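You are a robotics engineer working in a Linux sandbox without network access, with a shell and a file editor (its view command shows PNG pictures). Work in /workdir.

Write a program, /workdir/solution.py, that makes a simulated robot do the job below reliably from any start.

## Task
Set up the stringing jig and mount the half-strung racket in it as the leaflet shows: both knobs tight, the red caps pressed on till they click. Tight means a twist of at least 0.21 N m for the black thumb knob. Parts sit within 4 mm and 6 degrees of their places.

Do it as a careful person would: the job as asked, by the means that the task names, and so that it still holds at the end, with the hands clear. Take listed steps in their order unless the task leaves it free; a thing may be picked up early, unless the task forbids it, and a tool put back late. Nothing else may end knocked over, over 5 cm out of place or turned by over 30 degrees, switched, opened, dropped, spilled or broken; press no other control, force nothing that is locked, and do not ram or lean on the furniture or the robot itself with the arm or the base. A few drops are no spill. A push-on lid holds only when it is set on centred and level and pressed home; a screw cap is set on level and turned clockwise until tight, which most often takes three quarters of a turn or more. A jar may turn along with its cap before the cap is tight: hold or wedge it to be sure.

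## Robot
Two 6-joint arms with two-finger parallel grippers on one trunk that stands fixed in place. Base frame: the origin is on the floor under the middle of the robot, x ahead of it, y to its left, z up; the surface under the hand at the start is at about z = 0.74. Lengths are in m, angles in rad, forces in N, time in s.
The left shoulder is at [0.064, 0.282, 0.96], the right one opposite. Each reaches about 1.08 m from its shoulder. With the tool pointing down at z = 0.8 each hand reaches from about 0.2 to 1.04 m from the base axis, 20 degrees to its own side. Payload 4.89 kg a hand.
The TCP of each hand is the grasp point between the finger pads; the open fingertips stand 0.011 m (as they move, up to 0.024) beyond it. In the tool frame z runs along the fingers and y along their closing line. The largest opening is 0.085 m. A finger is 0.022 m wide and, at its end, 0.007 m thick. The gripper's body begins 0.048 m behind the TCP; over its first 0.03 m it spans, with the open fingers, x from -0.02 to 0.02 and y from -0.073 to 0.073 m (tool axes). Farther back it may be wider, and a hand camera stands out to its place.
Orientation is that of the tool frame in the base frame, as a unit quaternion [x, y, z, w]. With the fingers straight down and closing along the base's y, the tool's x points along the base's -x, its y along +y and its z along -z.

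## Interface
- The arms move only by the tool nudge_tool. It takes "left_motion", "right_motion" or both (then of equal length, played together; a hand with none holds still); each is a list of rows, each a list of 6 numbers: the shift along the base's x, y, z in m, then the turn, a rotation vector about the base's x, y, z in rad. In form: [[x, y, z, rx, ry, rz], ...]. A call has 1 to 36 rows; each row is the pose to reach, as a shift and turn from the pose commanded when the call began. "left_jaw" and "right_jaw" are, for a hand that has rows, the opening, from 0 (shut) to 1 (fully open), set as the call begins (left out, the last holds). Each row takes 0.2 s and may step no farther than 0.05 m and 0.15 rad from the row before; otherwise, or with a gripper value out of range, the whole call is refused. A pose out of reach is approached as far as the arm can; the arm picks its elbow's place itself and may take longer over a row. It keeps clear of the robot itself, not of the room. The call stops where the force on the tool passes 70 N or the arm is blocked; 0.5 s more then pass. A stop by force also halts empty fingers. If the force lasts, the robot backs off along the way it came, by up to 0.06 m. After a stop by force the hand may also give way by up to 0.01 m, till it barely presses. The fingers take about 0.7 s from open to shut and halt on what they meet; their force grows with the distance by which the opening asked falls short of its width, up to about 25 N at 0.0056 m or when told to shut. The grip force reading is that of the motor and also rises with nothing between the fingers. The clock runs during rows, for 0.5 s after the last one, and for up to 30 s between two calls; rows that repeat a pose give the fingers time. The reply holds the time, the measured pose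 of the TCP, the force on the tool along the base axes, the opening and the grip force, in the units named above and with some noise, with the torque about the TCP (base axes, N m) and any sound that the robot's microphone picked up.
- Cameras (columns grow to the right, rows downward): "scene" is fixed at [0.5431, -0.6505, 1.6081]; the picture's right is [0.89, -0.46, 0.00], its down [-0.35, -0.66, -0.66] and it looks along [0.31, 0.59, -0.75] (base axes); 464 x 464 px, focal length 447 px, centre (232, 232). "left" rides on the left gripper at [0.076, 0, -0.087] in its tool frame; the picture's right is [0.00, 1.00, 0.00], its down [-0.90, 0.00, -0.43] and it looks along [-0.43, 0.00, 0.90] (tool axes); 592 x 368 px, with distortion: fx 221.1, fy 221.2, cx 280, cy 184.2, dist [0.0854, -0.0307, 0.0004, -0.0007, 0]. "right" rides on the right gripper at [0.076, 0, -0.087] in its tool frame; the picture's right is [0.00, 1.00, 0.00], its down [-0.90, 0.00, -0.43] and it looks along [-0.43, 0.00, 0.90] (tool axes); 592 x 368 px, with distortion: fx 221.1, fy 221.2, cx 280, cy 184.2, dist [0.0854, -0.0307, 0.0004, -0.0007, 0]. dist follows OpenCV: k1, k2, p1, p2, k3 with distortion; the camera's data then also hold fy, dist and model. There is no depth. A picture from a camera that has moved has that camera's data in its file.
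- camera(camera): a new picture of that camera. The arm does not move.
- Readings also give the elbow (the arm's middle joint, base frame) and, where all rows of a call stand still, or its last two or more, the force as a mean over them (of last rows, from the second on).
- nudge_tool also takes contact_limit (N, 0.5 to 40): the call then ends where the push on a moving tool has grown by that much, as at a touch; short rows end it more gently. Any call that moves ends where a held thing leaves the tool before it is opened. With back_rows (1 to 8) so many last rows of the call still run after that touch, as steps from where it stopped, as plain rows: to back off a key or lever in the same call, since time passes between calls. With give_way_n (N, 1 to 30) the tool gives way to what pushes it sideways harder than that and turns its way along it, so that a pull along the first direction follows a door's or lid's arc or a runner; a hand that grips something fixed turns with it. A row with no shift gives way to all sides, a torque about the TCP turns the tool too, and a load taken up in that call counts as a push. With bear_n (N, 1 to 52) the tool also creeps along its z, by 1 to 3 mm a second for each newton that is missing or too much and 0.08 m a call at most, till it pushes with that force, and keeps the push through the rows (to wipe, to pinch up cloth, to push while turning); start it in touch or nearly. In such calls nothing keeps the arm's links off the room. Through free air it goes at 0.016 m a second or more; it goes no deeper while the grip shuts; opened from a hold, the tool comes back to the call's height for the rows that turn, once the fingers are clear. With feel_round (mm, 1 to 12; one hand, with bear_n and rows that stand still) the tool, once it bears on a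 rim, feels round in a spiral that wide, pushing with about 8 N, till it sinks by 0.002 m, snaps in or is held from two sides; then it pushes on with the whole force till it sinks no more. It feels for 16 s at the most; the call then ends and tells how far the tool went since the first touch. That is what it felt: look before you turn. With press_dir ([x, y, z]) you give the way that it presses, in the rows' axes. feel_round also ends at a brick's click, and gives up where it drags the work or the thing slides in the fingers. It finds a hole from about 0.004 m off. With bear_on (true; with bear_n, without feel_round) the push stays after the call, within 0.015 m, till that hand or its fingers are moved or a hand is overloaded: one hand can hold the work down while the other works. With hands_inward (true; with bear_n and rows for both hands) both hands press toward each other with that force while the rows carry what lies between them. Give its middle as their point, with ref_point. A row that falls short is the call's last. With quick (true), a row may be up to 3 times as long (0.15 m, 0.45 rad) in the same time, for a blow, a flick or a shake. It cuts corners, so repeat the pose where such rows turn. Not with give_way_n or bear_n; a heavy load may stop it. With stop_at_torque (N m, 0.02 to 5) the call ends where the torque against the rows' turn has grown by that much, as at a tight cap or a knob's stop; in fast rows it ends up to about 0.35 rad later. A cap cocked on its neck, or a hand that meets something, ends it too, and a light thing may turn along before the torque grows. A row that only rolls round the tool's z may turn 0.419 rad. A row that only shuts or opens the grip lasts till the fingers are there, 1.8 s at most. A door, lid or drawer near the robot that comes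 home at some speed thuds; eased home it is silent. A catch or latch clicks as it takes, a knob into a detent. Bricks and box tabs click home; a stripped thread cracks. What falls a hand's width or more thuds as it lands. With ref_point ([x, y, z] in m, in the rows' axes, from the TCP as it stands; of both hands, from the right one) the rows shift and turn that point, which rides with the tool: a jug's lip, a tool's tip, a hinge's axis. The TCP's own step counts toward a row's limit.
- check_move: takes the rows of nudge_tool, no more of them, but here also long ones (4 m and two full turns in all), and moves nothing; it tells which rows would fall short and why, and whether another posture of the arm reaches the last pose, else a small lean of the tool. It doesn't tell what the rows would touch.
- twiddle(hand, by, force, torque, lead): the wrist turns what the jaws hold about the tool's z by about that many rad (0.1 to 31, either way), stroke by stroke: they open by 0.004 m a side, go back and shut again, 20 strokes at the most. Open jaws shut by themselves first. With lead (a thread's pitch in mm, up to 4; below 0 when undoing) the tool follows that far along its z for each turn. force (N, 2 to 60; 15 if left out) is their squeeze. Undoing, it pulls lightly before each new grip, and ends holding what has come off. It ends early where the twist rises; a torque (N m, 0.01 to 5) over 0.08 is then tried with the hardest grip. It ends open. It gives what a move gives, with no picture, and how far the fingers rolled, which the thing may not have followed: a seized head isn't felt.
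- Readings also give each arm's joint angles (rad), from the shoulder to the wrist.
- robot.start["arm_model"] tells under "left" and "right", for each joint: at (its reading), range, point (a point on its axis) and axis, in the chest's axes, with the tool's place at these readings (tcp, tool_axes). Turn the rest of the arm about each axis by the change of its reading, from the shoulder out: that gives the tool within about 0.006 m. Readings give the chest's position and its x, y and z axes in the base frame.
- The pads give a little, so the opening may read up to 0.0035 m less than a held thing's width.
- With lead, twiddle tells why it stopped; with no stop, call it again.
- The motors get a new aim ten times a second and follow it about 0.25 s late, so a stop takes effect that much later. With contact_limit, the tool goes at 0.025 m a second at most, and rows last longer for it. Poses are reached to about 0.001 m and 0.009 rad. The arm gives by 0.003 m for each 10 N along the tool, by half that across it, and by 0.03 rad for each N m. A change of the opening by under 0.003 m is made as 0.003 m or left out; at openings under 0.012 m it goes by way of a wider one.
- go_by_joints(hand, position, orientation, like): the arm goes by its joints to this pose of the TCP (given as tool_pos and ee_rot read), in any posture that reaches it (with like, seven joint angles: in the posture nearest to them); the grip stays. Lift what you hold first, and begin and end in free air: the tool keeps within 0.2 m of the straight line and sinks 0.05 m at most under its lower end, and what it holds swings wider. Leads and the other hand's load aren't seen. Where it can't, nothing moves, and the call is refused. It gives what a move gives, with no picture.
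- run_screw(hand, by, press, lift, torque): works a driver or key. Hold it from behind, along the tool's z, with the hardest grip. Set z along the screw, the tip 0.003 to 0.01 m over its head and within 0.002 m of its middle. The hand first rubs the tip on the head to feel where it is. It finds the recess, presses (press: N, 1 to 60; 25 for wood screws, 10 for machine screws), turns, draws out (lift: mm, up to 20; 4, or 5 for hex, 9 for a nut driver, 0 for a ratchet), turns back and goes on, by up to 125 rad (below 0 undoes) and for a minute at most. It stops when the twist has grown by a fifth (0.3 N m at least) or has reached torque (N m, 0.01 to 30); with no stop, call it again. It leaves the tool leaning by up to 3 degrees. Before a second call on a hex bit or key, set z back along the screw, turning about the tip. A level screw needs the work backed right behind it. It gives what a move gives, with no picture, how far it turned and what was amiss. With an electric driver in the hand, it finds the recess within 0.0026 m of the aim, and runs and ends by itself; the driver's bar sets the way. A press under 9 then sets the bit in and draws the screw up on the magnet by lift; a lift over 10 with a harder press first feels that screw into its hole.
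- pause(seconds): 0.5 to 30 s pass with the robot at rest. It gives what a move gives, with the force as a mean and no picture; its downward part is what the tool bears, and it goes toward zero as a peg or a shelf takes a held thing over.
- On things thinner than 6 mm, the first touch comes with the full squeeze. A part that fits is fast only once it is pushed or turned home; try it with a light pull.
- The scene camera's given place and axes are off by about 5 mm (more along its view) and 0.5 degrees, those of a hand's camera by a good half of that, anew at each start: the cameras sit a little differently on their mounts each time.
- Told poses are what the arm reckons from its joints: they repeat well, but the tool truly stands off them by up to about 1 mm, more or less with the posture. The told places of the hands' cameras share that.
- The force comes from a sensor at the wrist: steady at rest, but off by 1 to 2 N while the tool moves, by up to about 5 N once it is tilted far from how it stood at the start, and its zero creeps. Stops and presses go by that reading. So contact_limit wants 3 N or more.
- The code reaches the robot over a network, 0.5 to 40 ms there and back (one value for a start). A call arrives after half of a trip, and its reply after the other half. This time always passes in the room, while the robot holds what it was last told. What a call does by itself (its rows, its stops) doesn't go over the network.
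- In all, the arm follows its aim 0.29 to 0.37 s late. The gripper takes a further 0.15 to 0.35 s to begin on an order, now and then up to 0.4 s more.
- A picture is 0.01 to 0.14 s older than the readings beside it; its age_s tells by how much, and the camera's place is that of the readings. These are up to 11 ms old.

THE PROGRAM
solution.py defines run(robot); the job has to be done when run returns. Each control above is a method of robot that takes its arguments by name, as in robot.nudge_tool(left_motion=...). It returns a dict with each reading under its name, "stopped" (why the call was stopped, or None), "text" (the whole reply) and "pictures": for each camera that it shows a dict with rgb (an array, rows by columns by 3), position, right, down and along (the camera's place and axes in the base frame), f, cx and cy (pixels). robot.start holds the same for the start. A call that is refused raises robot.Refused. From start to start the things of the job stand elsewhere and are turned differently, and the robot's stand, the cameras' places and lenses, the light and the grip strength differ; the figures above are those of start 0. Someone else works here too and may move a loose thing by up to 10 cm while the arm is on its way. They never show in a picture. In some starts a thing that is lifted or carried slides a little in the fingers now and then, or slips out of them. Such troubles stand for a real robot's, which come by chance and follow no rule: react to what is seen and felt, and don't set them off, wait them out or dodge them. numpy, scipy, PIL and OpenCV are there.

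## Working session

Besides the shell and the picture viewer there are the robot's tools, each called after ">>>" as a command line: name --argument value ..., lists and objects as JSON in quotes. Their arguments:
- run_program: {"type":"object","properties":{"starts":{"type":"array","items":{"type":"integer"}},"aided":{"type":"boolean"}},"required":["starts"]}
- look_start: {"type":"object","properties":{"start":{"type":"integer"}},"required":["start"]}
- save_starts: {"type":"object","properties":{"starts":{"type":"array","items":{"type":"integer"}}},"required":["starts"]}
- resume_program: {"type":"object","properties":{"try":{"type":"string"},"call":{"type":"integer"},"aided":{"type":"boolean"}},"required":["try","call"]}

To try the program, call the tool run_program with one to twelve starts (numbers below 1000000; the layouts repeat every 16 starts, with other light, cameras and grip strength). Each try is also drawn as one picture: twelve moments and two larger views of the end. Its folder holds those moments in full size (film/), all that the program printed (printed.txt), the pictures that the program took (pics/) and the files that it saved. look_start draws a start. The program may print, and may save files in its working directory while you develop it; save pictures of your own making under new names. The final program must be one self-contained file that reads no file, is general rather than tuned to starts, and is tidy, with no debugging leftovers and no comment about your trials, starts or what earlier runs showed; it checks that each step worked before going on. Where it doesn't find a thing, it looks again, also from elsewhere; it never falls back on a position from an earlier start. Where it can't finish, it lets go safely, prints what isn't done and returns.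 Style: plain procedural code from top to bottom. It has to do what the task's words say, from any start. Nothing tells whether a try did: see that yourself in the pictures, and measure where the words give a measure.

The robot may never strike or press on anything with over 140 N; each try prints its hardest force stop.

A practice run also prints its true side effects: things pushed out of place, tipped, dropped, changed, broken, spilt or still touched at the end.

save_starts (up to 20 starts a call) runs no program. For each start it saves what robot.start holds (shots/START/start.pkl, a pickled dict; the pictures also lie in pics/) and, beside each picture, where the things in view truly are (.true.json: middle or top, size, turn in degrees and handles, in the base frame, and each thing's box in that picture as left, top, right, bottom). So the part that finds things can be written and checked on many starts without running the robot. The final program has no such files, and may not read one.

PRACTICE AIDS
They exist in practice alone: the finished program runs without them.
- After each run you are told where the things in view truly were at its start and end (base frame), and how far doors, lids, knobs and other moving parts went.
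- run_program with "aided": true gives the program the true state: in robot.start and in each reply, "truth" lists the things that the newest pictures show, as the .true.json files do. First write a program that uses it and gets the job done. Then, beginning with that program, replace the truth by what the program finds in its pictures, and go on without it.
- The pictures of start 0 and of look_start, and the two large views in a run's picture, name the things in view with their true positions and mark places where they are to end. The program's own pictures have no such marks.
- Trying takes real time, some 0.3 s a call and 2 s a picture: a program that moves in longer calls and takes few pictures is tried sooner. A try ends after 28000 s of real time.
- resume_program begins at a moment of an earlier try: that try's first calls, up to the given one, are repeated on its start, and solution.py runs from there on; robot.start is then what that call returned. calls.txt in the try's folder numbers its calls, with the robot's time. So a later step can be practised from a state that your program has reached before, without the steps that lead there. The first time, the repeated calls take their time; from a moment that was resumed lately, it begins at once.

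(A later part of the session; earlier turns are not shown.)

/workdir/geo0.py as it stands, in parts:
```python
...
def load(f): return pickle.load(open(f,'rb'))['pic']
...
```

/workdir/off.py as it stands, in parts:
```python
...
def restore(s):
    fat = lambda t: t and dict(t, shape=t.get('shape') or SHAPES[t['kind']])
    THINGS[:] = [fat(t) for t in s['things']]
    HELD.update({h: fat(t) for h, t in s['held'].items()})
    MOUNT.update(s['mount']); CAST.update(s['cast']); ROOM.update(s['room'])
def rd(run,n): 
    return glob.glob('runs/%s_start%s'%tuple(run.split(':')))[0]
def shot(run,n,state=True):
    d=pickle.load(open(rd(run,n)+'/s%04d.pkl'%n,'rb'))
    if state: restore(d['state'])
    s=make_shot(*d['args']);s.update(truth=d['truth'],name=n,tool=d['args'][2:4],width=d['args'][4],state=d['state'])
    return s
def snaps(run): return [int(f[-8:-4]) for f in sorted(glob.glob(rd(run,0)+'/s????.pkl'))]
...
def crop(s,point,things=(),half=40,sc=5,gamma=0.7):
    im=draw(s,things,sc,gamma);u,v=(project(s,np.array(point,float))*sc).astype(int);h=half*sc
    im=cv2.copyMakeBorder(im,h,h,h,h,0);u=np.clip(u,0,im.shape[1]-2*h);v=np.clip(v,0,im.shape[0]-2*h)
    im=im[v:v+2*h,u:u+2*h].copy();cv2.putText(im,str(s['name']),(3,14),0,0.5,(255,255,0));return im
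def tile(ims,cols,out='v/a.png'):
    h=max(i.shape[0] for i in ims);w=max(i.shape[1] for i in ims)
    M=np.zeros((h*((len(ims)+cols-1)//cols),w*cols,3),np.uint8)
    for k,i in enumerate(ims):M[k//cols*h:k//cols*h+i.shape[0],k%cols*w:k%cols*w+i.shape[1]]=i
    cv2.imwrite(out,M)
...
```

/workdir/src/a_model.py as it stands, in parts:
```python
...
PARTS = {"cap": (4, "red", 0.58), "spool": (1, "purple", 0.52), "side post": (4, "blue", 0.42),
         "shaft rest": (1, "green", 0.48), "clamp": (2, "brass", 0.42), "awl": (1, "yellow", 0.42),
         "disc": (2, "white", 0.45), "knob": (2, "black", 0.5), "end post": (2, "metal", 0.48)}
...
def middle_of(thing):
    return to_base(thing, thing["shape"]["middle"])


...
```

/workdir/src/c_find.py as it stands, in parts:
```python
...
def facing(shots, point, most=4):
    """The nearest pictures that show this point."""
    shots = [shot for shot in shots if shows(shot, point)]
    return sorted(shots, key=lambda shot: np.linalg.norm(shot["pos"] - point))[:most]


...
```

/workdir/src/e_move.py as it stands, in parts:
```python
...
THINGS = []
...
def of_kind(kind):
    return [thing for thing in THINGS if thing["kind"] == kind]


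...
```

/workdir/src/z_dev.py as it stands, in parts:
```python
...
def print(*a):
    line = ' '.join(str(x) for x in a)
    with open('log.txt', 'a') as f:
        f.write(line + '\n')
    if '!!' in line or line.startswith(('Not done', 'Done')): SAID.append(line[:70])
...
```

```bash
cd /workdir && cat src/e_move.py src/f_job.py src/z_dev.py
```

```text
# ---------------------------------------------------------------- moving and looking

HOME = {"left": np.array([0.42, 0.36, 1.06]), "right": np.array([0.42, -0.36, 1.06])}
ROBOT = dict(controls=None, reply=None)
# What each hand holds, as a thing in the frame of its tool.
HELD = {"left": None, "right": None}
THINGS = []


def call(control, **arguments):
    ROBOT["reply"] = getattr(ROBOT["controls"], control)(**arguments)
    return ROBOT["reply"]


def tool(hand):
    reply = ROBOT["reply"]
    return np.array(reply[hand + "_tool_pos"]), Rotation.from_quat(reply[hand + "_ee_rot"]).as_matrix()


def opening(hand):
    return ROBOT["reply"][hand + "_width"]


def all_but(*left_out):
    return [thing for thing in THINGS if not any(thing is other for other in left_out)]


def of_kind(kind):
    return [thing for thing in THINGS if thing["kind"] == kind]


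def carried(hand, pos, rot):
    """Where the held thing is when the tool is at this pose."""
    return dict(HELD[hand], pos=pos + rot @ HELD[hand]["pos"], rot=rot @ HELD[hand]["rot"])


def note_held(hand, thing):
    pos, rot = tool(hand)
    HELD[hand] = dict(thing, pos=(thing["pos"] - pos) @ rot, rot=rot.T @ thing["rot"])


def rotation_vector(rot):
    return Rotation.from_matrix(rot).as_rotvec()


def follow(hand, poses, width=None, step=0.04, rest=2, **options):
    """Take the tool through these poses and let it settle. Tells whether it got there without a stop."""
    path = [tool(hand)]
    for pos, rot in poses:
        shift, swing = pos - path[-1][0], rotation_vector(rot @ path[-1][1].T)
        count = int(max(np.linalg.norm(shift) / step, np.linalg.norm(swing) / 0.125)) + 1
        path += [(pos - k / count * shift, turn(-k / count * swing) @ rot) for k in range(count)][::-1]
    if width is not None:
        options[hand + "_jaw"] = float(np.clip(width / WIDEST, 0, 1))
    path = path[1:]
    while path:
        pos, rot = tool(hand)
        swings = [rotation_vector(r @ rot.T) for _, r in path[:32]]
        count = next((k for k, swing in enumerate(swings) if np.linalg.norm(swing) > 2), len(swings))
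        rows = [[*(p - pos), *swing] for (p, _), swing in zip(path[:count], swings)]
        if np.linalg.norm(rows[0][:3]) > 0.049 or np.linalg.norm(rows[0][3:]) > 0.149:
            return False
        path = path[count:]
        options[hand + "_motion"] = np.array(rows + rows[-1:] * (1 if path else rest)).tolist()
        if call("nudge_tool", **options)["stopped"]:
            return False
    return np.linalg.norm(tool(hand)[0] - poses[-1][0]) < 0.005


def set_jaw(hand, width):
    call("nudge_tool", **{hand + "_motion": [[0.0] * 6] * 4, hand + "_jaw": float(np.clip(width / WIDEST, 0, 1))})


def raised(hand, pos, rot):
    """The pose straight above this one at which the hand and its load pass over everything."""
    bottom = min((pos + 0.03 * rot[:, 2])[2] - 0.04 * np.linalg.norm(rot[2, :2]), (BODY_SKIN @ rot.T + pos)[:, 2].min())
    if HELD[hand]:
        bottom = min(bottom, lowest(carried(hand, pos, rot)))
    return pos + UP * max(0, TRAVEL - bottom), rot


def travel(hand, pos, rot, width=None):
    """Go straight up, then across to the pose above this one. The other hand makes room first."""
    other = HANDS[hand == "left"]
    if np.linalg.norm(pos - HOME[hand]) > 0.01:
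        go_home(other)
    start, start_rot = tool(hand)
    if raised(hand, start, start_rot)[0][2] > start[2] + 0.003:
        if not follow(hand, [raised(hand, start, start_rot)], step=0.02, rest=0):
            return False
        start, start_rot = tool(hand)
    end = raised(hand, pos, rot)[0]
    rolls = roll_of(hand, start, start_rot), roll_of(hand, end, rot)
    count = int(max(np.linalg.norm(end - start) / 0.035, abs(rolls[1] - rolls[0]) / 0.1,
                    angle_between(start_rot[:, 2], rot[:, 2]) / 4)) + 1
    poses = []
    for share in np.arange(1, count + 1) / count:
        point, fingers = start + share * (end - start), unit(start_rot[:, 2] + share * (rot - start_rot)[:, 2])
        poses.append(raised(hand, point, with_roll(hand, point, fingers, np.interp(share, (0, 1), rolls))))
    return follow(hand, poses, width)


def go_home(hand):
    if np.linalg.norm(tool(hand)[0] - HOME[hand]) > 0.01:
        travel(hand, HOME[hand], DOWN)


def snap(hand):
    return make_shot(hand, ROBOT["controls"].camera(camera=hand)["pictures"][hand], *tool(hand), opening(hand))


def look(hand, point, spin, distance=0.18):
    """A picture of the point, with the camera turned by spin (degrees) about it. The tool leans as little as it must."""
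    maps = height_maps(THINGS)
    rots = np.array([yaw(way) @ pitch(tip) @ yaw(spin + extra - way) @ DOWN for extra in (0, 40, -40)
                     for tip in range(0, 50, 6) for way in range(0, 360, 20)])
    places = point - distance * rots[:, :, 2]
    places[:, 2] = np.maximum(places[:, 2], TRAVEL + 0.045)
    spans = stretch(hand, places, rots)
    for k in np.argsort(np.arange(len(rots)) // 18 + spans):
        if spans[k] < REACH - 0.004 and clearance(maps, OPEN_HAND @ rots[k].T + places[k]) == len(MARGINS):
            return [snap(hand)] if travel(hand, places[k], rots[k], WIDEST) else []
    return []


def nearer_hand(point):
    return min(HANDS, key=lambda hand: np.linalg.norm(point - SHOULDER[hand]))


# ---------------------------------------------------------------- surveying the table

# Points to look at, from the middle of the jig, each with the turn of the camera.
JIG_VIEWS = {"right": [(0, -0.1, -70), (-0.03, -0.03, 0), (0, -0.08, 80)],
             "left": [(-0.05, 0.11, 70), (-0.03, 0.05, 0), (-0.01, 0.11, -80)]}
NEAR_VIEWS = {"right": [(0.06, -0.27, 0), (0.05, -0.46, 0), (-0.09, -0.46, 0), (-0.21, -0.42, 0), (-0.21, -0.24, 0),
                        (-0.08, -0.25, 0)],
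              "left": [(0, 0.3, 0), (-0.18, 0.12, 0), (-0.18, 0.33, 0)]}
FAR_VIEWS = [(0, 0.5, 0), (0.17, 0.5, 0), (0.17, 0.3, 0)]


def look_round(hand, centre, views):
    return [shot for x, y, spin in views for shot in look(hand, centre + [x, y, 0], spin)]


def survey():
    """Find the jig, the room's limits and all the parts."""
    jig = find_jig([snap(hand) for hand in HANDS])
    if jig is None:
        return False
    shots = []
    for hand in JIG_VIEWS:
        views = look_round(hand, jig["pos"], JIG_VIEWS[hand])
        jig = calibrate(find_jig(views) or jig, views)
        THINGS[:] = [jig, find_leaflet(shots + views, jig)]
        shots += views + look_round(hand, jig["pos"], NEAR_VIEWS[hand])
    find_table_ends(shots, jig)
    shots += look_round("left", jig["pos"], FAR_VIEWS)
    find_table_ends(shots, jig)
    THINGS.extend(find_slabs("board", "wood", BOARD, shots) + find_slabs("cloth", "blue", 0.06, shots))
    take_stock(shots)
    return True


def missing():
    counts = {kind: count - len(of_kind(kind)) for kind, (count, *_) in dict(PARTS, racket=[1]).items()}
    return {kind: count for kind, count in counts.items() if count > 0}


def take_stock(shots):
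    """Add what is missing and can be found in these pictures."""
    wanted = missing()
    if wanted.pop("racket", 0):
        THINGS.extend(filter(None, [find_racket(shots, hiding(THINGS))]))
    THINGS.extend(find_parts(wanted, shots, THINGS))
    if not of_kind("awl stand"):
        THINGS.extend(stand_of(awl) for awl in of_kind("awl") if lean(awl) < 10)


def hunt(point):
    """Look for what is missing: round this point first, then all over the table."""
    if point is not None:
        views = [(-0.06, -0.06, -40), (0.05, -0.06, 40), (0.05, 0.06, -40), (-0.06, 0.06, 40)]
        take_stock(look_round(nearer_hand(point), np.r_[point[:2], TABLE], views))
    if missing():
        centre = of_kind("jig")[0]["pos"]
        take_stock([shot for hand in HANDS for shot in look_round(
            hand, centre, JIG_VIEWS[hand] + NEAR_VIEWS[hand] + FAR_VIEWS * (hand == "left"))])


def refit(thing, shots):
    """The thing as these pictures show it, with its score."""
    known = hiding(all_but(thing))
    if thing["kind"] == "racket":
        thing = fit(thing, shots, known, RACKET_PLAY, thing["rot"])
        return dict(thing, score=likeness(thing, shots, known)[0])
    return settle(thing, shots, [other for other in known if other["kind"] != "awl stand" or thing["kind"] != "awl"])


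def is_gone(thing, shots):
    """Whether the pictures show the thing's place well, and the thing is not there."""
    shots = facing(shots, middle_of(thing))
    score, views = likeness(thing, shots, hiding(all_but(thing))) if shots else (0, 0)
    return views > 0.9 and score < 0.2 and refit(thing, shots)["score"] < 0.2


def forget(things):
    THINGS[:] = all_but(*things)


# ---------------------------------------------------------------- taking a part

def pick(plan):
    """Look at the part afresh, grip it and lift it. False if things are not as planned."""
    hand, thing, grip = plan["hand"], plan["thing"], plan["grip"]
    pos, rot = tool_for(thing, grip, plan["start"])
    spin = np.degrees(np.arctan2(-rot[1, 0], -rot[0, 0]))
    shots = look(hand, middle_of(thing), spin - 80 * np.sign(spin), 0.15)
    if not travel(hand, pos, rot, WIDEST):
        return False
    shots.append(snap(hand))
    seen = refit(thing, shots)
    gone = [other for other in all_but(thing) if other["kind"] in PARTS and not other.get("seat")
            and np.linalg.norm(middle_of(other) - pos) < 0.15 and is_gone(other, shots)]
    gone += [thing] * int(seen["score"] < SURE)
    if gone:
        forget(gone)
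        hunt(middle_of(gone[-1]))
        return False
    unchanged = np.linalg.norm(middle_of(seen) - middle_of(thing)) < 0.004 and angle_between(seen["rot"][:, 2], thing["rot"][:, 2]) < 6
    thing.update(seen)
    if not unchanged:
        return False

    pos, rot = tool_for(thing, grip, plan["start"])
    top = to_base(thing, np.vstack(thing["shape"]["corners"]))[:, 2].max()
    above = np.r_[pos[:2], top + 0.036]
    if not follow(hand, [raised(hand, pos, rot), (above, rot)], grip["width"] + 2 * GAP):
        return False
    last = snap(hand)
    if is_gone(thing, [last]):
        return False
    thing.update(refit(thing, shots + [last]))
    pos, rot = tool_for(thing, grip, plan["start"])
    follow(hand, [(np.r_[pos[:2], above[2]], rot)], rest=1)
    follow(hand, [(pos, rot)], step=0.004, contact_limit=5)
    if tool(hand)[0][2] > pos[2] + 0.002:
        return False
    set_jaw(hand, 0)
    if not -0.0045 < opening(hand) - grip["width"] < 0.002:
        set_jaw(hand, max(opening(hand), grip["width"]) + 2 * GAP)
        return False
    forget([thing])
    note_held(hand, thing)
    HELD[hand]["pos"][1] -= (HELD[hand]["pos"] + GRIPS[thing["kind"]][1] * HELD[hand]["rot"][:, 2])[1]
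    return True


# ---------------------------------------------------------------- setting a part in its place

# How far each kind goes down from its first touch with its pin, rod or bracket.
DEPTHS = {"end post": 0.089, "side post": 0.02, "shaft rest": 0.02, "clamp": 0.006, "racket": 0.029, "disc": 0.024,
          "knob": 0.012, "cap": 0.014, "awl": 0.046, "spool": 0.032}

STEPS = ([("end post", *rod, PLATE) for rod in RODS[::-1]] + [("side post", *pin, PLATE) for pin in SIDE_PINS]
         + [("shaft rest", *REST_PIN, PLATE)] + [("clamp", *bracket, PLATE) for bracket in BRACKETS]
         + [("racket", 0, 0, 0.076)] + [("disc", *rod, 0.081) for rod in RODS] + [("knob", *rod, 0.093) for rod in RODS]
         + [("cap", *pin, 0.081) for pin in SIDE_PINS] + [("awl", *AWL_HOLDER, 0.02), ("spool", *SPOOL_PIN, PLATE)])


def seat_of(step):
    jig = of_kind("jig")[0]
    rot = jig["rot"] @ (yaw(90) @ pitch(90) if step[0] == "racket" else LEVEL)
    return dict(make_thing(step[0], to_base(jig, np.array(step[1:])), rot), seat=step, screwed=step[0] == "knob")


def tool_at(hand, goal, rot):
    """The pose of the tool, turned nearly like rot, that puts the held thing on the goal."""
    held = HELD[hand]
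    rot = Rotation.align_vectors(goal["rot"][:, 2], rot @ held["rot"][:, 2])[0].as_matrix() @ rot
    if goal["kind"] in ("clamp", "racket"):
        x, y, _ = rot @ held["rot"][:, 0] @ goal["rot"]
        rot = turn(-np.arctan(y / x) * goal["rot"][:, 2]) @ rot
    return goal["pos"] - rot @ held["pos"], rot


def check_load(hand, shot):
    """See how the part lies in the fingers now."""
    pos, rot = tool(hand)
    thing = carried(hand, pos, rot)
    pivot = to_base(thing, UP * GRIPS[thing["kind"]][1])
    thing = fit(thing, [shot], [], (0.0007, 0.0003, 0.0007, 0.5, 2, 0.5 + 10 * (lean(thing) < 999) * 0), rot, pivot=pivot)
    note_held(hand, thing)
    return thing


def check_jig(shots, load, focus):
    jig = of_kind("jig")[0]
    seated = [thing for thing in THINGS if thing.get("seat")]
    jig.update(fit(jig, shots, hiding(all_but(jig)) + load, (0.002, 0.002, 0, 0, 0, 0.3), focus=focus))
    for thing in seated:
        thing.update(seat_of(thing["seat"]))


def holds(hand):
    return HELD[hand] is not None and opening(hand) > 0.6 * GRIPS[HELD[hand]["kind"]][0]


def let_go(hand):
    set_jaw(hand, opening(hand) + 2 * GAP + 0.002)
    HELD[hand] = None


def lower(hand, level, step, limit):
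    pos, rot = tool(hand)
    return follow(hand, [(np.r_[pos[:2], level], rot)], step=step, rest=1, contact_limit=limit)


def sink(hand, level, depth, kind):
    """Lower the tool to this level, feeling for the way in wherever the part bears on something before that."""
    free = lower(hand, level + depth - 0.006, 0.0015, 4)
    for _ in range(3):
        if free:
            lower(hand, level - 0.003, 0.003, 7)
        if tool(hand)[0][2] < level + 0.002:
            break
        before = tool(hand)[0][2]
        call("nudge_tool", **{hand + "_motion": [[0.0] * 6] * 3}, bear_n=9, feel_round=3, press_dir=[0, 0, -1])
        free = tool(hand)[0][2] > level + 0.002
        if tool(hand)[0][2] > before - 0.001:
            break


def place(plan):
    hand, goal = plan["hand"], plan["goal"]
    kind = goal["kind"]
    pos, rot = tool_at(hand, goal, tool_for(goal, plan["grip"], plan["end"])[1])
    travel(hand, pos, rot)
    depth = DEPTHS[kind] if goal.get("seat") else 0
    for gap in (0.004, 0.003):
        if not holds(hand):
            HELD[hand] = None
            hunt(tool(hand)[0])
            return False
        shot = snap(hand)
        load = check_load(hand, shot)
        if goal.get("seat"):
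            check_jig([shot], [load], goal["pos"] + UP * depth)
            goal = seat_of(goal["seat"])
        pos, rot = tool_at(hand, goal, rot)
        follow(hand, [(np.r_[pos[:2], tool(hand)[0][2]], rot), (pos + UP * (depth + gap), rot)], step=0.02)
    if goal.get("seat"):
        sink(hand, pos[2], depth, kind)
    else:
        follow(hand, [(pos - 0.003 * UP, rot)], step=0.0015, contact_limit=3)
    print("left to go", tool(hand)[0] - pos)
    if kind == "knob" and goal.get("seat"):
        for _ in range(3):
            reply = call("twiddle", hand=hand, by=12, force=20, torque=0.3, lead=1.0)
            if reply["stopped"]:
                break
        print("left to go", tool(hand)[0] - pos)
    if kind == "cap" and goal.get("seat"):
        lower(hand, tool(hand)[0][2] - 0.015, 0.001, 25)
        print("left to go", tool(hand)[0] - pos)
        lower(hand, tool(hand)[0][2] + 0.004, 0.002, 25)
    let_go(hand)
    THINGS.append(dict(goal))
    follow(hand, [raised(hand, *tool(hand))], step=0.02)
    shot = snap(hand)
    seen = refit(THINGS[-1], [shot])
    print("seen", seen["score"], seen["pos"] - goal["pos"], lean(seen))
    return True


def do_step(step):
    for _ in range(8):
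        loose = [thing for thing in of_kind(step[0]) if not thing.get("seat")]
        if not loose:
            hunt(None)
            continue
        plan = min((plan_move(thing, seat_of(step), THINGS) for thing in loose), key=cost_of)
        if np.isinf(plan["cost"]):
            return False
        if pick(plan) and place(plan) and plan["goal"].get("seat"):
            return True
    return False


def run(robot):
    ROBOT.update(controls=robot, reply=robot.start)
    survey()
    for step in STEPS:
        do_step(step)


# ================= development harness
import pickle, time, base64, zlib
np.set_printoptions(precision=4, suppress=True, linewidth=170)
import builtins
SAID = []
def print(*a):
    line = ' '.join(str(x) for x in a)
    with open('log.txt', 'a') as f:
        f.write(line + '\n')
    if '!!' in line or line.startswith(('Not done', 'Done')): SAID.append(line[:70])
_run = run
def run(robot):
    try:
        _run(robot)
    finally:
        builtins.print('; '.join(SAID)[-500:], '%.0fs' % (time.time() - DEV['t0']))
DEV = dict(calls=0, pics=0, truth=None, t0=time.time())
_call, _snap, _pick, _place, _hunt, _do_step, _check_load, _check_jig, _survey = call, snap, pick, place, hunt, do_step, check_load, check_jig, survey
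NAMES={'cap':'red','spool':'purple','awl':'yellow','side post':'blue side','shaft rest':'green','clamp':'brass','disc':'white','knob':'black','end post':'silver','racket':'half','jig':'stringing'}
def vs(t):
    c=[x for x in DEV['truth'] or [] if x['name'].startswith(NAMES.get(t['kind'],'?'))]
    if not c: return ''
    x=min(c,key=lambda x:np.linalg.norm(x['centre']-middle_of(t)))
    d=(middle_of(t)-x['centre'])*1000
    return 'err %s tilt %.1f/%s'%(d.round(1),lean(t),x['tilt']) if np.linalg.norm(d)<45 else 'no truth near'
def call(control, **a):
    DEV['calls'] += 1
    t0 = time.time()
    r = _call(control, **a)
    DEV['wait'] = DEV.get('wait', 0) + time.time() - t0
    h = a.get('hand') or ('left' if 'left_motion' in a else 'right')
    opts = {k: (round(v, 3) if isinstance(v, float) else v) for k, v in a.items() if not k.endswith('motion')}
    print('  #%d t%.0f %s %s n%d %s -> %s w%.4f F%s T%s %s' % (DEV['calls'], r['time'], control[:5], h[0], len(a.get(h + '_motion', [])), opts or '', np.array(r[h + '_tool_pos']), r[h + '_width'],
          np.array(r[h + '_force']).round(1), np.array(r[h + '_torque']).round(2), (r['stopped'] or '').split(';')[0].replace('the force on the tool changed by as much as was asked','TOUCH')))
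    extra = [l for l in r['text'].splitlines() if not l.startswith(('left_', 'right_', 'time', 'chest', 'truth')) and 'joints allow' not in l and l != r['stopped']]
    if extra: print('     |', ' / '.join(extra)[:600])
    return r
_follow = follow
def follow(hand, poses, *a, **k):
    ok = _follow(hand, poses, *a, **k)
    if ok: print('       miss', ((tool(hand)[0] - poses[-1][0]) * 1000).round(1), np.degrees(rotation_vector(tool(hand)[1] @ poses[-1][1].T)).round(2))
    return ok
def snap(hand):
    DEV['calls'] += 1
    t0 = time.time()
    r = ROBOT['controls'].camera(camera=hand)
    DEV['cam'] = DEV.get('cam', 0) + time.time() - t0
    DEV['truth'] = r.get('truth')
    args = (hand, r['pictures'][hand], *tool(hand), opening(hand))
    with open('s%04d.pkl' % DEV['calls'], 'wb') as f:
        pickle.dump(dict(args=args, truth=DEV['truth'], state=state()), f)
    print('  #%d snap %s' % (DEV['calls'], hand))
    return dict(make_shot(*args), name=DEV['calls'])
def slim(t):
    return t and {k: v for k, v in t.items() if k != 'shape' or v is not SHAPES.get(t['kind'])}
def state():
    return dict(things=[slim(t) for t in THINGS], held={h: slim(t) for h, t in HELD.items()}, mount=MOUNT, cast=CAST, room=ROOM, calls=DEV['calls'])
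def restore(s):
    fat = lambda t: t and dict(t, shape=t.get('shape') or SHAPES[t['kind']])
    THINGS[:] = [fat(t) for t in s['things']]
    HELD.update({h: fat(t) for h, t in s['held'].items()})
    MOUNT.update(s['mount']); CAST.update(s['cast']); ROOM.update(s['room']); DEV['calls'] = s['calls']
def pick(plan):
    t = plan['thing']
    print('PICK %s at %s lean %.0f by %s tilt %d cost %.1f to %s' % (t['kind'], middle_of(t), lean(t), plan['hand'], plan['grip']['tilt'], plan['cost'], plan['goal'].get('seat') or plan['goal']['pos']))
    ok = _pick(plan)
    print(' picked' if ok else ' !! NOT PICKED', 'score %.2f' % t.get('score', -1), vs(t))
    return ok
def place(plan):
    ok = _place(plan)
    print(' placed' if ok else ' !! NOT PLACED')
    return ok
def hunt(point):
    print('!! HUNT', missing(), point)
    _hunt(point)
    print('   after hunt', missing())
def check_load(hand, shot):
    before = carried(hand, *tool(hand))
    t = _check_load(hand, shot)
    print('   load moved %s mm %s deg like %.2f' % (((t['pos'] - before['pos']) @ tool(hand)[1] * 1000).round(1), np.degrees(rotation_vector(t['rot'] @ before['rot'].T) @ tool(hand)[1]).round(1), edge_likeness(t, [shot], [])[0]), vs(t))
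    return t
def check_jig(shots, load, focus):
    jig = of_kind('jig')[0]; own = to_own(jig, focus)
    r = _check_jig(shots, load, focus)
    print('   jig moved %s mm at %s' % (((to_base(jig, own) - focus) * 1000).round(1)[:2], jig['pos']))
    return r
def survey():
    if RESUME:
        restore(pickle.loads(zlib.decompress(base64.b64decode(RESUME))))
        call('pause', seconds=0.5)
        return True
    ok = _survey()
    print('SURVEY', ROOM, 'missing', missing(), ' '.join('%s%.0f' % (t['kind'][:4], 100 * t.get('score', 0)) for t in THINGS), '%.0fs' % (time.time() - DEV['t0']))
    with open('cp00.pkl', 'wb') as f:
        pickle.dump(state(), f)
    if missing(): print('!! missing', missing())
    return ok
def do_step(step):
    k = STEPS.index(step)
    if any(t.get('seat') == step for t in THINGS) or k >= UNTIL:
        return True
    with open('cp%02d.pkl' % k, 'wb') as f:
        pickle.dump(state(), f)
    print('STEP %d %s after call %d, %.0fs (moves %.0f, cam %.0f)' % (k, step, DEV['calls'], time.time() - DEV['t0'], DEV.get('wait', 0), DEV.get('cam', 0)))
    ok = _do_step(step)
    with open('cp%02d.pkl' % (k + 1), 'wb') as f:
        pickle.dump(state(), f)
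    if not ok: print('!! STEP FAILED', step)
    return ok
```

```bash
cd /workdir && cat off.py t3.py t9.py t7.py; ls runs runs/010_start16 runs/009_start17 | head -120
```

```text
import os;os.environ['OPENBLAS_NUM_THREADS']='1'
import pickle,sys,time,glob
exec(''.join(open('src/%s.py'%n).read() for n in('a_model','b_vision','c_find','d_plan','e_move','f_job')))
np.set_printoptions(precision=4,suppress=True,linewidth=170)
NAMES={'cap':'red','spool':'purple','awl':'yellow','side post':'blue side','shaft rest':'green','clamp':'brass','disc':'white','knob':'black','end post':'silver','racket':'half','jig':'stringing'}
def restore(s):
    fat = lambda t: t and dict(t, shape=t.get('shape') or SHAPES[t['kind']])
    THINGS[:] = [fat(t) for t in s['things']]
    HELD.update({h: fat(t) for h, t in s['held'].items()})
    MOUNT.update(s['mount']); CAST.update(s['cast']); ROOM.update(s['room'])
def rd(run,n): 
    return glob.glob('runs/%s_start%s'%tuple(run.split(':')))[0]
def shot(run,n,state=True):
    d=pickle.load(open(rd(run,n)+'/s%04d.pkl'%n,'rb'))
    if state: restore(d['state'])
    s=make_shot(*d['args']);s.update(truth=d['truth'],name=n,tool=d['args'][2:4],width=d['args'][4],state=d['state'])
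    return s
def snaps(run): return [int(f[-8:-4]) for f in sorted(glob.glob(rd(run,0)+'/s????.pkl'))]
def draw(s,things,sc=2,gamma=0.8):
    im=cv2.resize(np.clip(255*(s['image'][:,:,::-1]/255)**gamma*np.where(s['free'],1,0.8)[...,None],0,255).astype(np.uint8),None,fx=sc,fy=sc,interpolation=cv2.INTER_CUBIC)
    for t in things:
        P,_=outline(t,viewpoint(s)[0]);P=P[unhidden(s,P,[o for o in things if o is not t])]
        for u,v in project(s,P): cv2.circle(im,(int((u+.5)*sc),int((v+.5)*sc)),1 if sc>3 else 0,(0,255,0),-1)
    return im
def crop(s,point,things=(),half=40,sc=5,gamma=0.7):
    im=draw(s,things,sc,gamma);u,v=(project(s,np.array(point,float))*sc).astype(int);h=half*sc
    im=cv2.copyMakeBorder(im,h,h,h,h,0);u=np.clip(u,0,im.shape[1]-2*h);v=np.clip(v,0,im.shape[0]-2*h)
    im=im[v:v+2*h,u:u+2*h].copy();cv2.putText(im,str(s['name']),(3,14),0,0.5,(255,255,0));return im
def tile(ims,cols,out='v/a.png'):
    h=max(i.shape[0] for i in ims);w=max(i.shape[1] for i in ims)
    M=np.zeros((h*((len(ims)+cols-1)//cols),w*cols,3),np.uint8)
    for k,i in enumerate(ims):M[k//cols*h:k//cols*h+i.shape[0],k%cols*w:k%cols*w+i.shape[1]]=i
    cv2.imwrite(out,M)
def true(s,kind,near):
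    c=[x for x in s['truth'] or [] if x['name'].startswith(NAMES[kind])]
    x=min(c,key=lambda x:np.linalg.norm(x['centre']-np.array(near))) if c else None
    return x if x and np.linalg.norm(x['centre']-np.array(near))<0.03 else None
def loadof(s):
    h=s['hand'];p,R=s['tool'];return carried(h,p,R)
from off import *
def dry(a):
    restore(pickle.load(open(rd(a,0)+'/cp00.pkl','rb')))
    for t in THINGS:
        if t['kind'] in PARTS and (lean(t)>170 or t['kind'] in('awl','knob') and lean(t)<12): t.update(resting(t['kind'],middle_of(t),LEVEL,round((lowest(t)-TABLE)/BOARD)*BOARD+TABLE if t['kind']!='awl' else TABLE+0.012))
    t0=time.time();out=[];worst=0
    for step in STEPS:
        for k in range(4):
            t1=time.time()
            plans=[plan_move(t,seat_of(step),THINGS) for t in of_kind(step[0]) if not t.get('seat')]
            worst=max(worst,time.time()-t1)
            p=min(plans,key=cost_of)
            if p['cost']==np.inf:
                t=[t for t in of_kind(step[0]) if not t.get('seat')][0]
                out.append('%s FAIL(%.3f,%.3f l%.0f)'%(step[0],*middle_of(t)[:2],lean(t)));t.update(seat_of(step));break
            g=grips_for(step[0]);seat=p['goal'].get('seat')
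            if p['cost']>1.7 or not seat or k: out.append('%s %s%d%s %.1f%s'%(step[0].split()[0],p['hand'][0].upper(),g['tilt'][p['grip']],'s'*(13<=p['grip']%40<26),p['cost'],'' if seat else '@%s%.2f,%.2f'%('L'*int(lean(p['goal'])>45),*p['goal']['pos'][:2])))
            p['thing'].update(p['goal'])
            if seat:break
    print(a[4:],'%.0fs/%.0f'%(time.time()-t0,worst),' | '.join(out),flush=True)
if __name__=='__main__':
    for a in sys.argv[1:]: dry(a)
from off import *
for a in sys.argv[1:]:
    d=rd(a,0);restore(pickle.load(open(d+'/cp00.pkl','rb')))
    truth=pickle.load(open(d+'/s0005.pkl','rb'))['truth']
    out=[]
    for t in THINGS:
        if t['kind'] in PARTS:
            c=[x for x in truth if x['name'].startswith(NAMES[t['kind']])]
            x=min(c,key=lambda x:np.linalg.norm(x['centre']-middle_of(t))) if c else None
            e=np.linalg.norm(x['centre']-middle_of(t)) if x else 1
            bad=(len(c)==PARTS[t['kind']][0] or e<0.02) and (e>0.003 or abs(x['tilt']-min(lean(t),180-lean(t)))>5)
            if bad or not beyond_doubt(t) or lean(t)>40:
                ax=t['rot'][:,2]
                out.append('%s%s s%.0f (%.2f,%.2f) l%.0f h%.0f%s'%('BAD ' if bad else '',t['kind'],100*t['score'],*middle_of(t)[:2],lean(t),np.degrees(np.arctan2(ax[1],ax[0])),' e%.0f t%d'%(e*1000,x['tilt']) if bad else ''))
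    print(a,'wall %.3f'%(ROOM['wall']-THINGS[0]['pos'][1]),len(of_kind('board')),missing() or '',' | '.join(out))
from off import *
import re
def cases(runs):
    out=[]
    for r in runs:
        L=open((glob.glob(rd(r,0)+'/log.txt')+[rd(r,0)+'/printed.txt'])[0]).read().splitlines();step=None;seq=[]
        for i,l in enumerate(L):
            if l.startswith('PICK'): m=re.search(r"to (\(.*\))",l);step=eval(m.group(1)) if m else None;seq=[]
            if 'load moved' in l and step:
                seq.append(int(re.search(r'#(\d+)',L[i-1]).group(1)))
                if len(seq)==2 and step[0] not in('cap','knob','awl','racket'): out.append((r,step,seq))
    return out
C=cases(['009:21','009:17','009:18','009:19'])
D=[]
for r,step,seq in C:
    hi=shot(r,seq[0]);lo=shot(r,seq[1],False);D.append((r,step,hi,lo))
def evaluate(name,f):
    E=[]
    for r,step,hi,lo in D:
        restore(hi['state']);h=hi['hand']
        load,seat=f(h,step,hi,lo)
        tl=true(lo,step[0],middle_of(load));tj=[x for x in lo['truth'] if 'jig' in x['name']][0]
        if not tl: continue
        y0=round((tj['centre'][1]+0.011)/0.05)*0.05+0.0355
        ts=np.array([0.858+step[1],y0+step[2],0]);e=(middle_of(load)-seat)-(tl['centre']-ts)
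        x=unit(lo['tool'][1][:2,0]);E.append([e[:2]@x,e[0]*-x[1]+e[1]*x[0]])
    E=np.array(E)*1000;print('%-28s n%d mean %s rms %s max %s'%(name,len(E),E.mean(0).round(2),np.sqrt((E**2).mean(0)).round(2),abs(E).max(0).round(1)))
def variant(lplay,jplay,both=False,focus=True):
    def f(h,step,hi,lo):
        jig=of_kind('jig')[0];j0=jig
        for s in(hi,lo):
            t=carried(h,*s['tool']);t['shape']=SHAPES[t['kind']]
            if lplay: t=fit(t,[s],[],lplay,s['tool'][1],pivot=to_base(t,UP*GRIPS[t['kind']][1]))
            p,R=s['tool'];HELD[h]=dict(t,pos=(t['pos']-p)@R,rot=R.T@t['rot'])
            fo=to_base(jig,np.array(step[1:]))+UP*DEPTHS[step[0]]
            jig=fit(j0 if both else jig,[hi,lo] if both and s is lo else [s],hiding(all_but(j0))+[t],jplay,focus=fo if focus else None)
        return t,to_base(jig,np.array(step[1:])+UP*DEPTHS[step[0]])
    return f
if __name__=='__main__':
    L0=(0.0007,0.0003,0.0007,0.5,2,0.5);J0=(0.002,0.002,0,0,0,0.3);J1=(0.002,0.002,0.001,0,0,0.3);J2=(0.002,0.002,0.001,.15,.15,0.3)
    evaluate('now',variant(L0,J0))
    evaluate('no load fit',variant(None,J0))
    evaluate('z free',variant(L0,J1))
    evaluate('z free no load',variant(None,J1))
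    evaluate('z free both',variant(L0,J1,True))
    evaluate('6dof',variant(L0,J2))
    evaluate('6dof nofocus',variant(L0,J2,False,False))
    evaluate('6dof both',variant(L0,J2,True))
    evaluate('6dof loose load',variant((0.002,0.001,0.002,0.5,3,0.5),J2))
runs:
002_start1
003_start0
004_start0
005_start0
006_start9
007_start16
007_start17
007_start18
007_start19
007_start20
007_start21
007_start22
007_start23
008_start21
009_start17
009_start18
009_start19
009_start21
010_start16
010_start20
010_start22
010_start23
010_start24
010_start25
010_start26
010_start27
010_start28
010_start29
010_start30
010_start31

runs/009_start17:
calls.txt
cp00.pkl
cp01.pkl
cp02.pkl
cp03.pkl
cp04.pkl
cp05.pkl
cp06.pkl
cp07.pkl
cp08.pkl
cp09.pkl
cp10.pkl
cp11.pkl
cp12.pkl
cp13.pkl
cp14.pkl
cp15.pkl
cp16.pkl
cp17.pkl
cp18.pkl
cp19.pkl
cp20.pkl
film
film.png
pics
printed.txt
s0001.pkl
s0002.pkl
s0005.pkl
s0007.pkl
s0009.pkl
s0011.pkl
s0013.pkl
s0015.pkl
s0017.pkl
s0019.pkl
s0021.pkl
s0024.pkl
s0026.pkl
s0028.pkl
s0030.pkl
s0032.pkl
s0034.pkl
s0036.pkl
s0038.pkl
s0040.pkl
s0042.pkl
s0044.pkl
s0046.pkl
s0052.pkl
s0054.pkl
s0061.pkl
s0064.pkl
s0066.pkl
s0068.pkl
s0071.pkl
s0073.pkl
s0075.pkl
s0077.pkl
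s0079.pkl
s0081.pkl
s0083.pkl
s0085.pkl
s0087.pkl
s0093.pkl
s0095.pkl
s0101.pkl
s0104.pkl
s0106.pkl
s0108.pkl
s0114.pkl
s0116.pkl
s0122.pkl
s0125.pkl
s0127.pkl
s0129.pkl
s0135.pkl
s0137.pkl
s0143.pkl
s0145.pkl
s0147.pkl
s0149.pkl
s0155.pkl
s0157.pkl
s0163.pkl
s0166.pkl
s0168.pkl
```

```bash
cd /workdir && sed -i "s/'s'\*(13<=p\['grip'\]%40<26)/'s'*int(13<=p['grip']%40<26)/" t3.py && (timeout 550 python t3.py 010:16 009:17 009:18 009:19 010:20 009:21 010:22 010:23 > v/d1.txt 2>&1 & timeout 550 python t3.py 010:24 010:25 010:26 010:27 010:28 010:29 010:30 010:31 > v/d2.txt 2>&1; wait; cat v/d1.txt v/d2.txt)
```

```text
16 31s/4 end post FAIL(0.843,-0.327 l90) | side R105 5.7@L0.71,-0.35 | side R38 1.7 | knob L8 1.6@0.67,0.16 | knob R0 0.2
17 16s/3 knob L8 1.6@0.67,0.16 | knob R0 0.2
18 18s/3 knob L0 1.6@0.67,0.16 | knob R0 0.2
19 17s/3 knob L0 1.5@0.67,0.16 | knob R0 0.2 | knob L8 1.8@0.91,0.43 | knob L0 0.1
20 34s/6 side R-70 4.0 | side post FAIL(0.841,-0.313 l90) | disc L45 2.5 | knob L0 1.7@0.63,0.19 | knob R0 0.3
21 22s/3 disc L38 1.9 | knob L0 1.8@0.63,0.23 | knob R0 0.3 | cap L38 1.7
22 22s/3 shaft R62 3.2 | disc FAIL(0.998,0.295 l14) | knob L0 1.5@0.67,0.17 | knob R0 0.2
23 34s/5 shaft R62 3.3 | knob L0 1.6@0.67,0.16 | knob R0 0.2 | knob L120 6.8@L0.66,0.22 | knob L30 2.6@0.67,0.20 | knob L0 0.1 | cap L45 2.0
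24 19s/3 knob L0 1.6@0.67,0.16 | knob R0 0.2 | knob L15 1.8@0.80,0.42 | knob L0 0.1
25 22s/3 shaft R62 3.4 | disc L38 2.5 | knob L15 1.8@0.67,0.16 | knob R0 0.2 | knob L8 1.7@0.86,0.41 | knob L0 0.1
26 37s/5 side R62 4.3 | knob L0 1.5@0.67,0.16 | knob R0 0.2 | knob L120 7.7@L0.66,0.23 | knob L30 2.6@0.67,0.21 | knob L0 0.1
27 18s/3 disc L38 2.6 | knob L0 1.6@0.67,0.16 | knob R0 0.2
28 29s/6 knob L0 1.7@0.67,0.17 | knob R0 0.3 | knob L105 6.9@L0.65,0.30 | knob L38 2.8@0.63,0.29 | knob L0 0.1
29 19s/2 end R0 1.4@0.76,-0.05 | end L0 0.0 | disc L38 2.0 | knob L15 1.6@0.80,0.52 | knob L0 0.1
30 33s/5 side R62 3.5 | disc L55 3.7 | knob L0 1.6@0.67,0.16 | knob R0 0.1 | knob FAIL(1.019,0.318 l92)
31 25s/5 knob L8 1.6@0.67,0.16 | knob R0 0.2 | knob L105 6.9@L0.66,0.23 | knob L30 2.7@0.67,0.21 | knob L0 0.1
```

View /workdir/runs/009_start17/film.png

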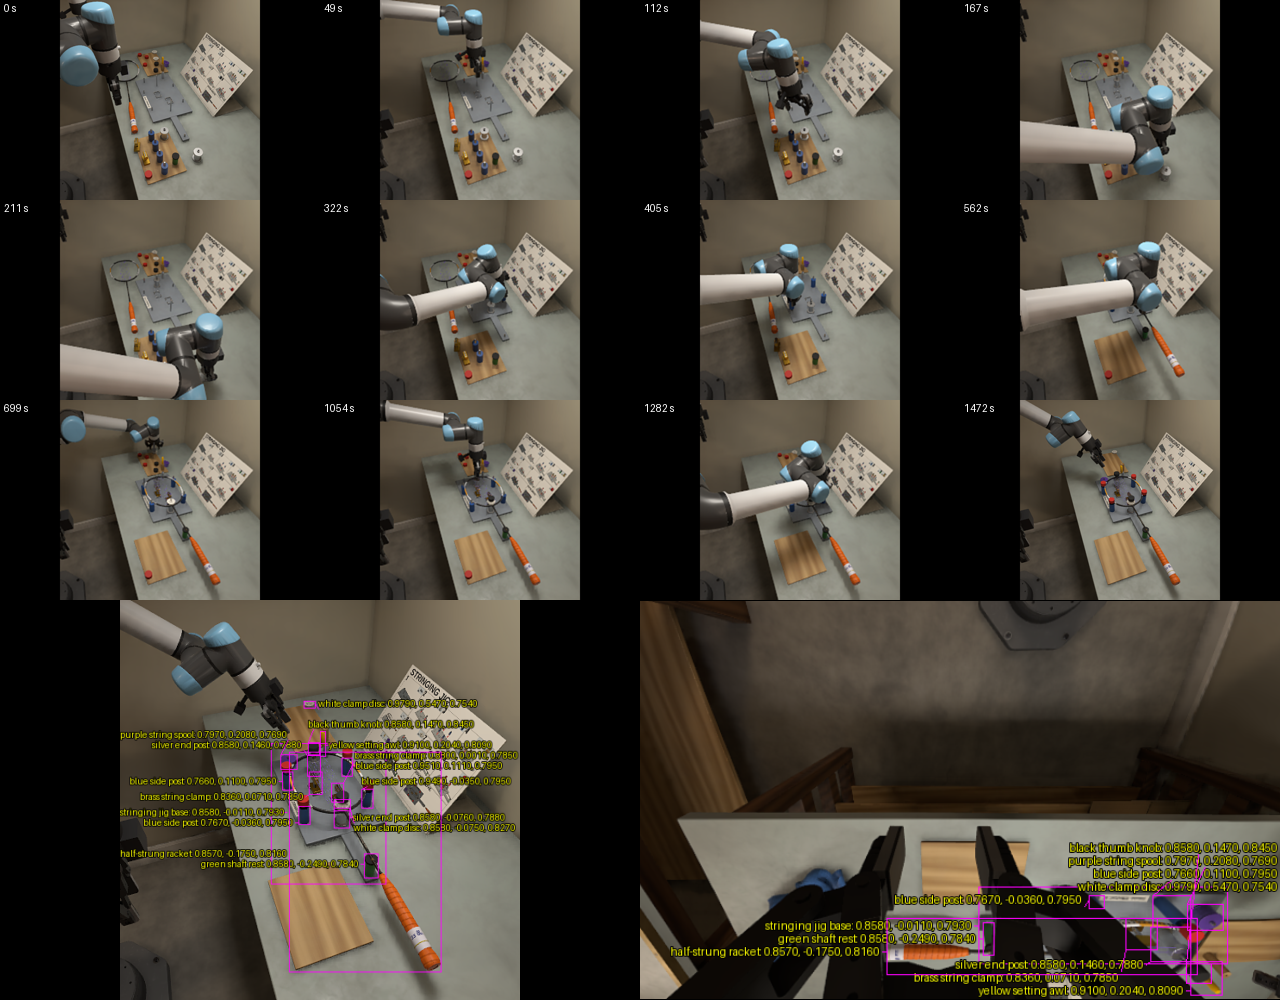

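```bash
cd /workdir && cat > t10.py <<'E'
from off import *
ims=[]
for a,pt in (('010:16',(0.843,-0.327,0.76)),('010:20',(0.841,-0.313,0.76)),('010:22',(0.998,0.295,0.76)),('010:30',(1.019,0.318,0.76))):
    S=[shot(a,n,False) for n in snaps(a)]
    restore(pickle.load(open(rd(a,0)+'/cp00.pkl','rb')))
    for s in facing(S,np.array(pt),2): ims.append(crop(s,pt,[t for t in THINGS if t['kind'] in PARTS],half=80,sc=2))
    for t in THINGS:
        if t['kind']!='jig' and np.linalg.norm(middle_of(t)[:2]-pt[:2])<0.1: print(a,t['kind'],middle_of(t),t['rot'][:,2].round(2),round(t.get('score',0),2))
    print(a,'leaflet',of_kind('leaflet')[0]['pos'])
tile(ims,4)
E
python t10.py
```

```text
010:16 shaft rest [ 0.88   -0.3532  0.7681] [-0. -0.  1.] 0.68
010:16 side post [ 0.8424 -0.3998  0.7538] [ 1.   -0.07 -0.01] 0.62
010:16 end post [ 0.843  -0.3271  0.7582] [ 1.    0.08 -0.01] 0.54
010:16 leaflet [ 1.0638 -0.0043  0.74  ]
010:20 shaft rest [ 0.82   -0.2902  0.7681] [-0. -0.  1.] 0.61
010:20 side post [ 0.8414 -0.313   0.7536] [ 0.99  0.12 -0.  ] 0.57
010:20 end post [ 0.7617 -0.2527  0.7808] [ 0. -0.  1.] 0.56
010:20 leaflet [1.0631 0.0859 0.74  ]
010:22 awl [0.9534 0.3041 0.801 ] [ 0. -0.  1.] 0.47
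010:22 disc [0.9976 0.2955 0.7511] [0.24 0.   0.97] 0.44
010:22 awl stand [0.9534 0.3041 0.7728] [0. 0. 1.] 0
010:22 leaflet [ 1.0311 -0.0013  0.74  ]
010:30 awl [0.9547 0.2541 0.801 ] [-0.  0.  1.] 0.5
010:30 disc [0.991  0.3817 0.7534] [ 0.27 -0.    0.96] 0.48
010:30 knob [1.0192 0.3175 0.7552] [ 1.    0.03 -0.04] 0.48
010:30 awl stand [0.9547 0.2541 0.7727] [0. 0. 1.] 0
010:30 leaflet [ 1.0152 -0.0711  0.74  ]
```

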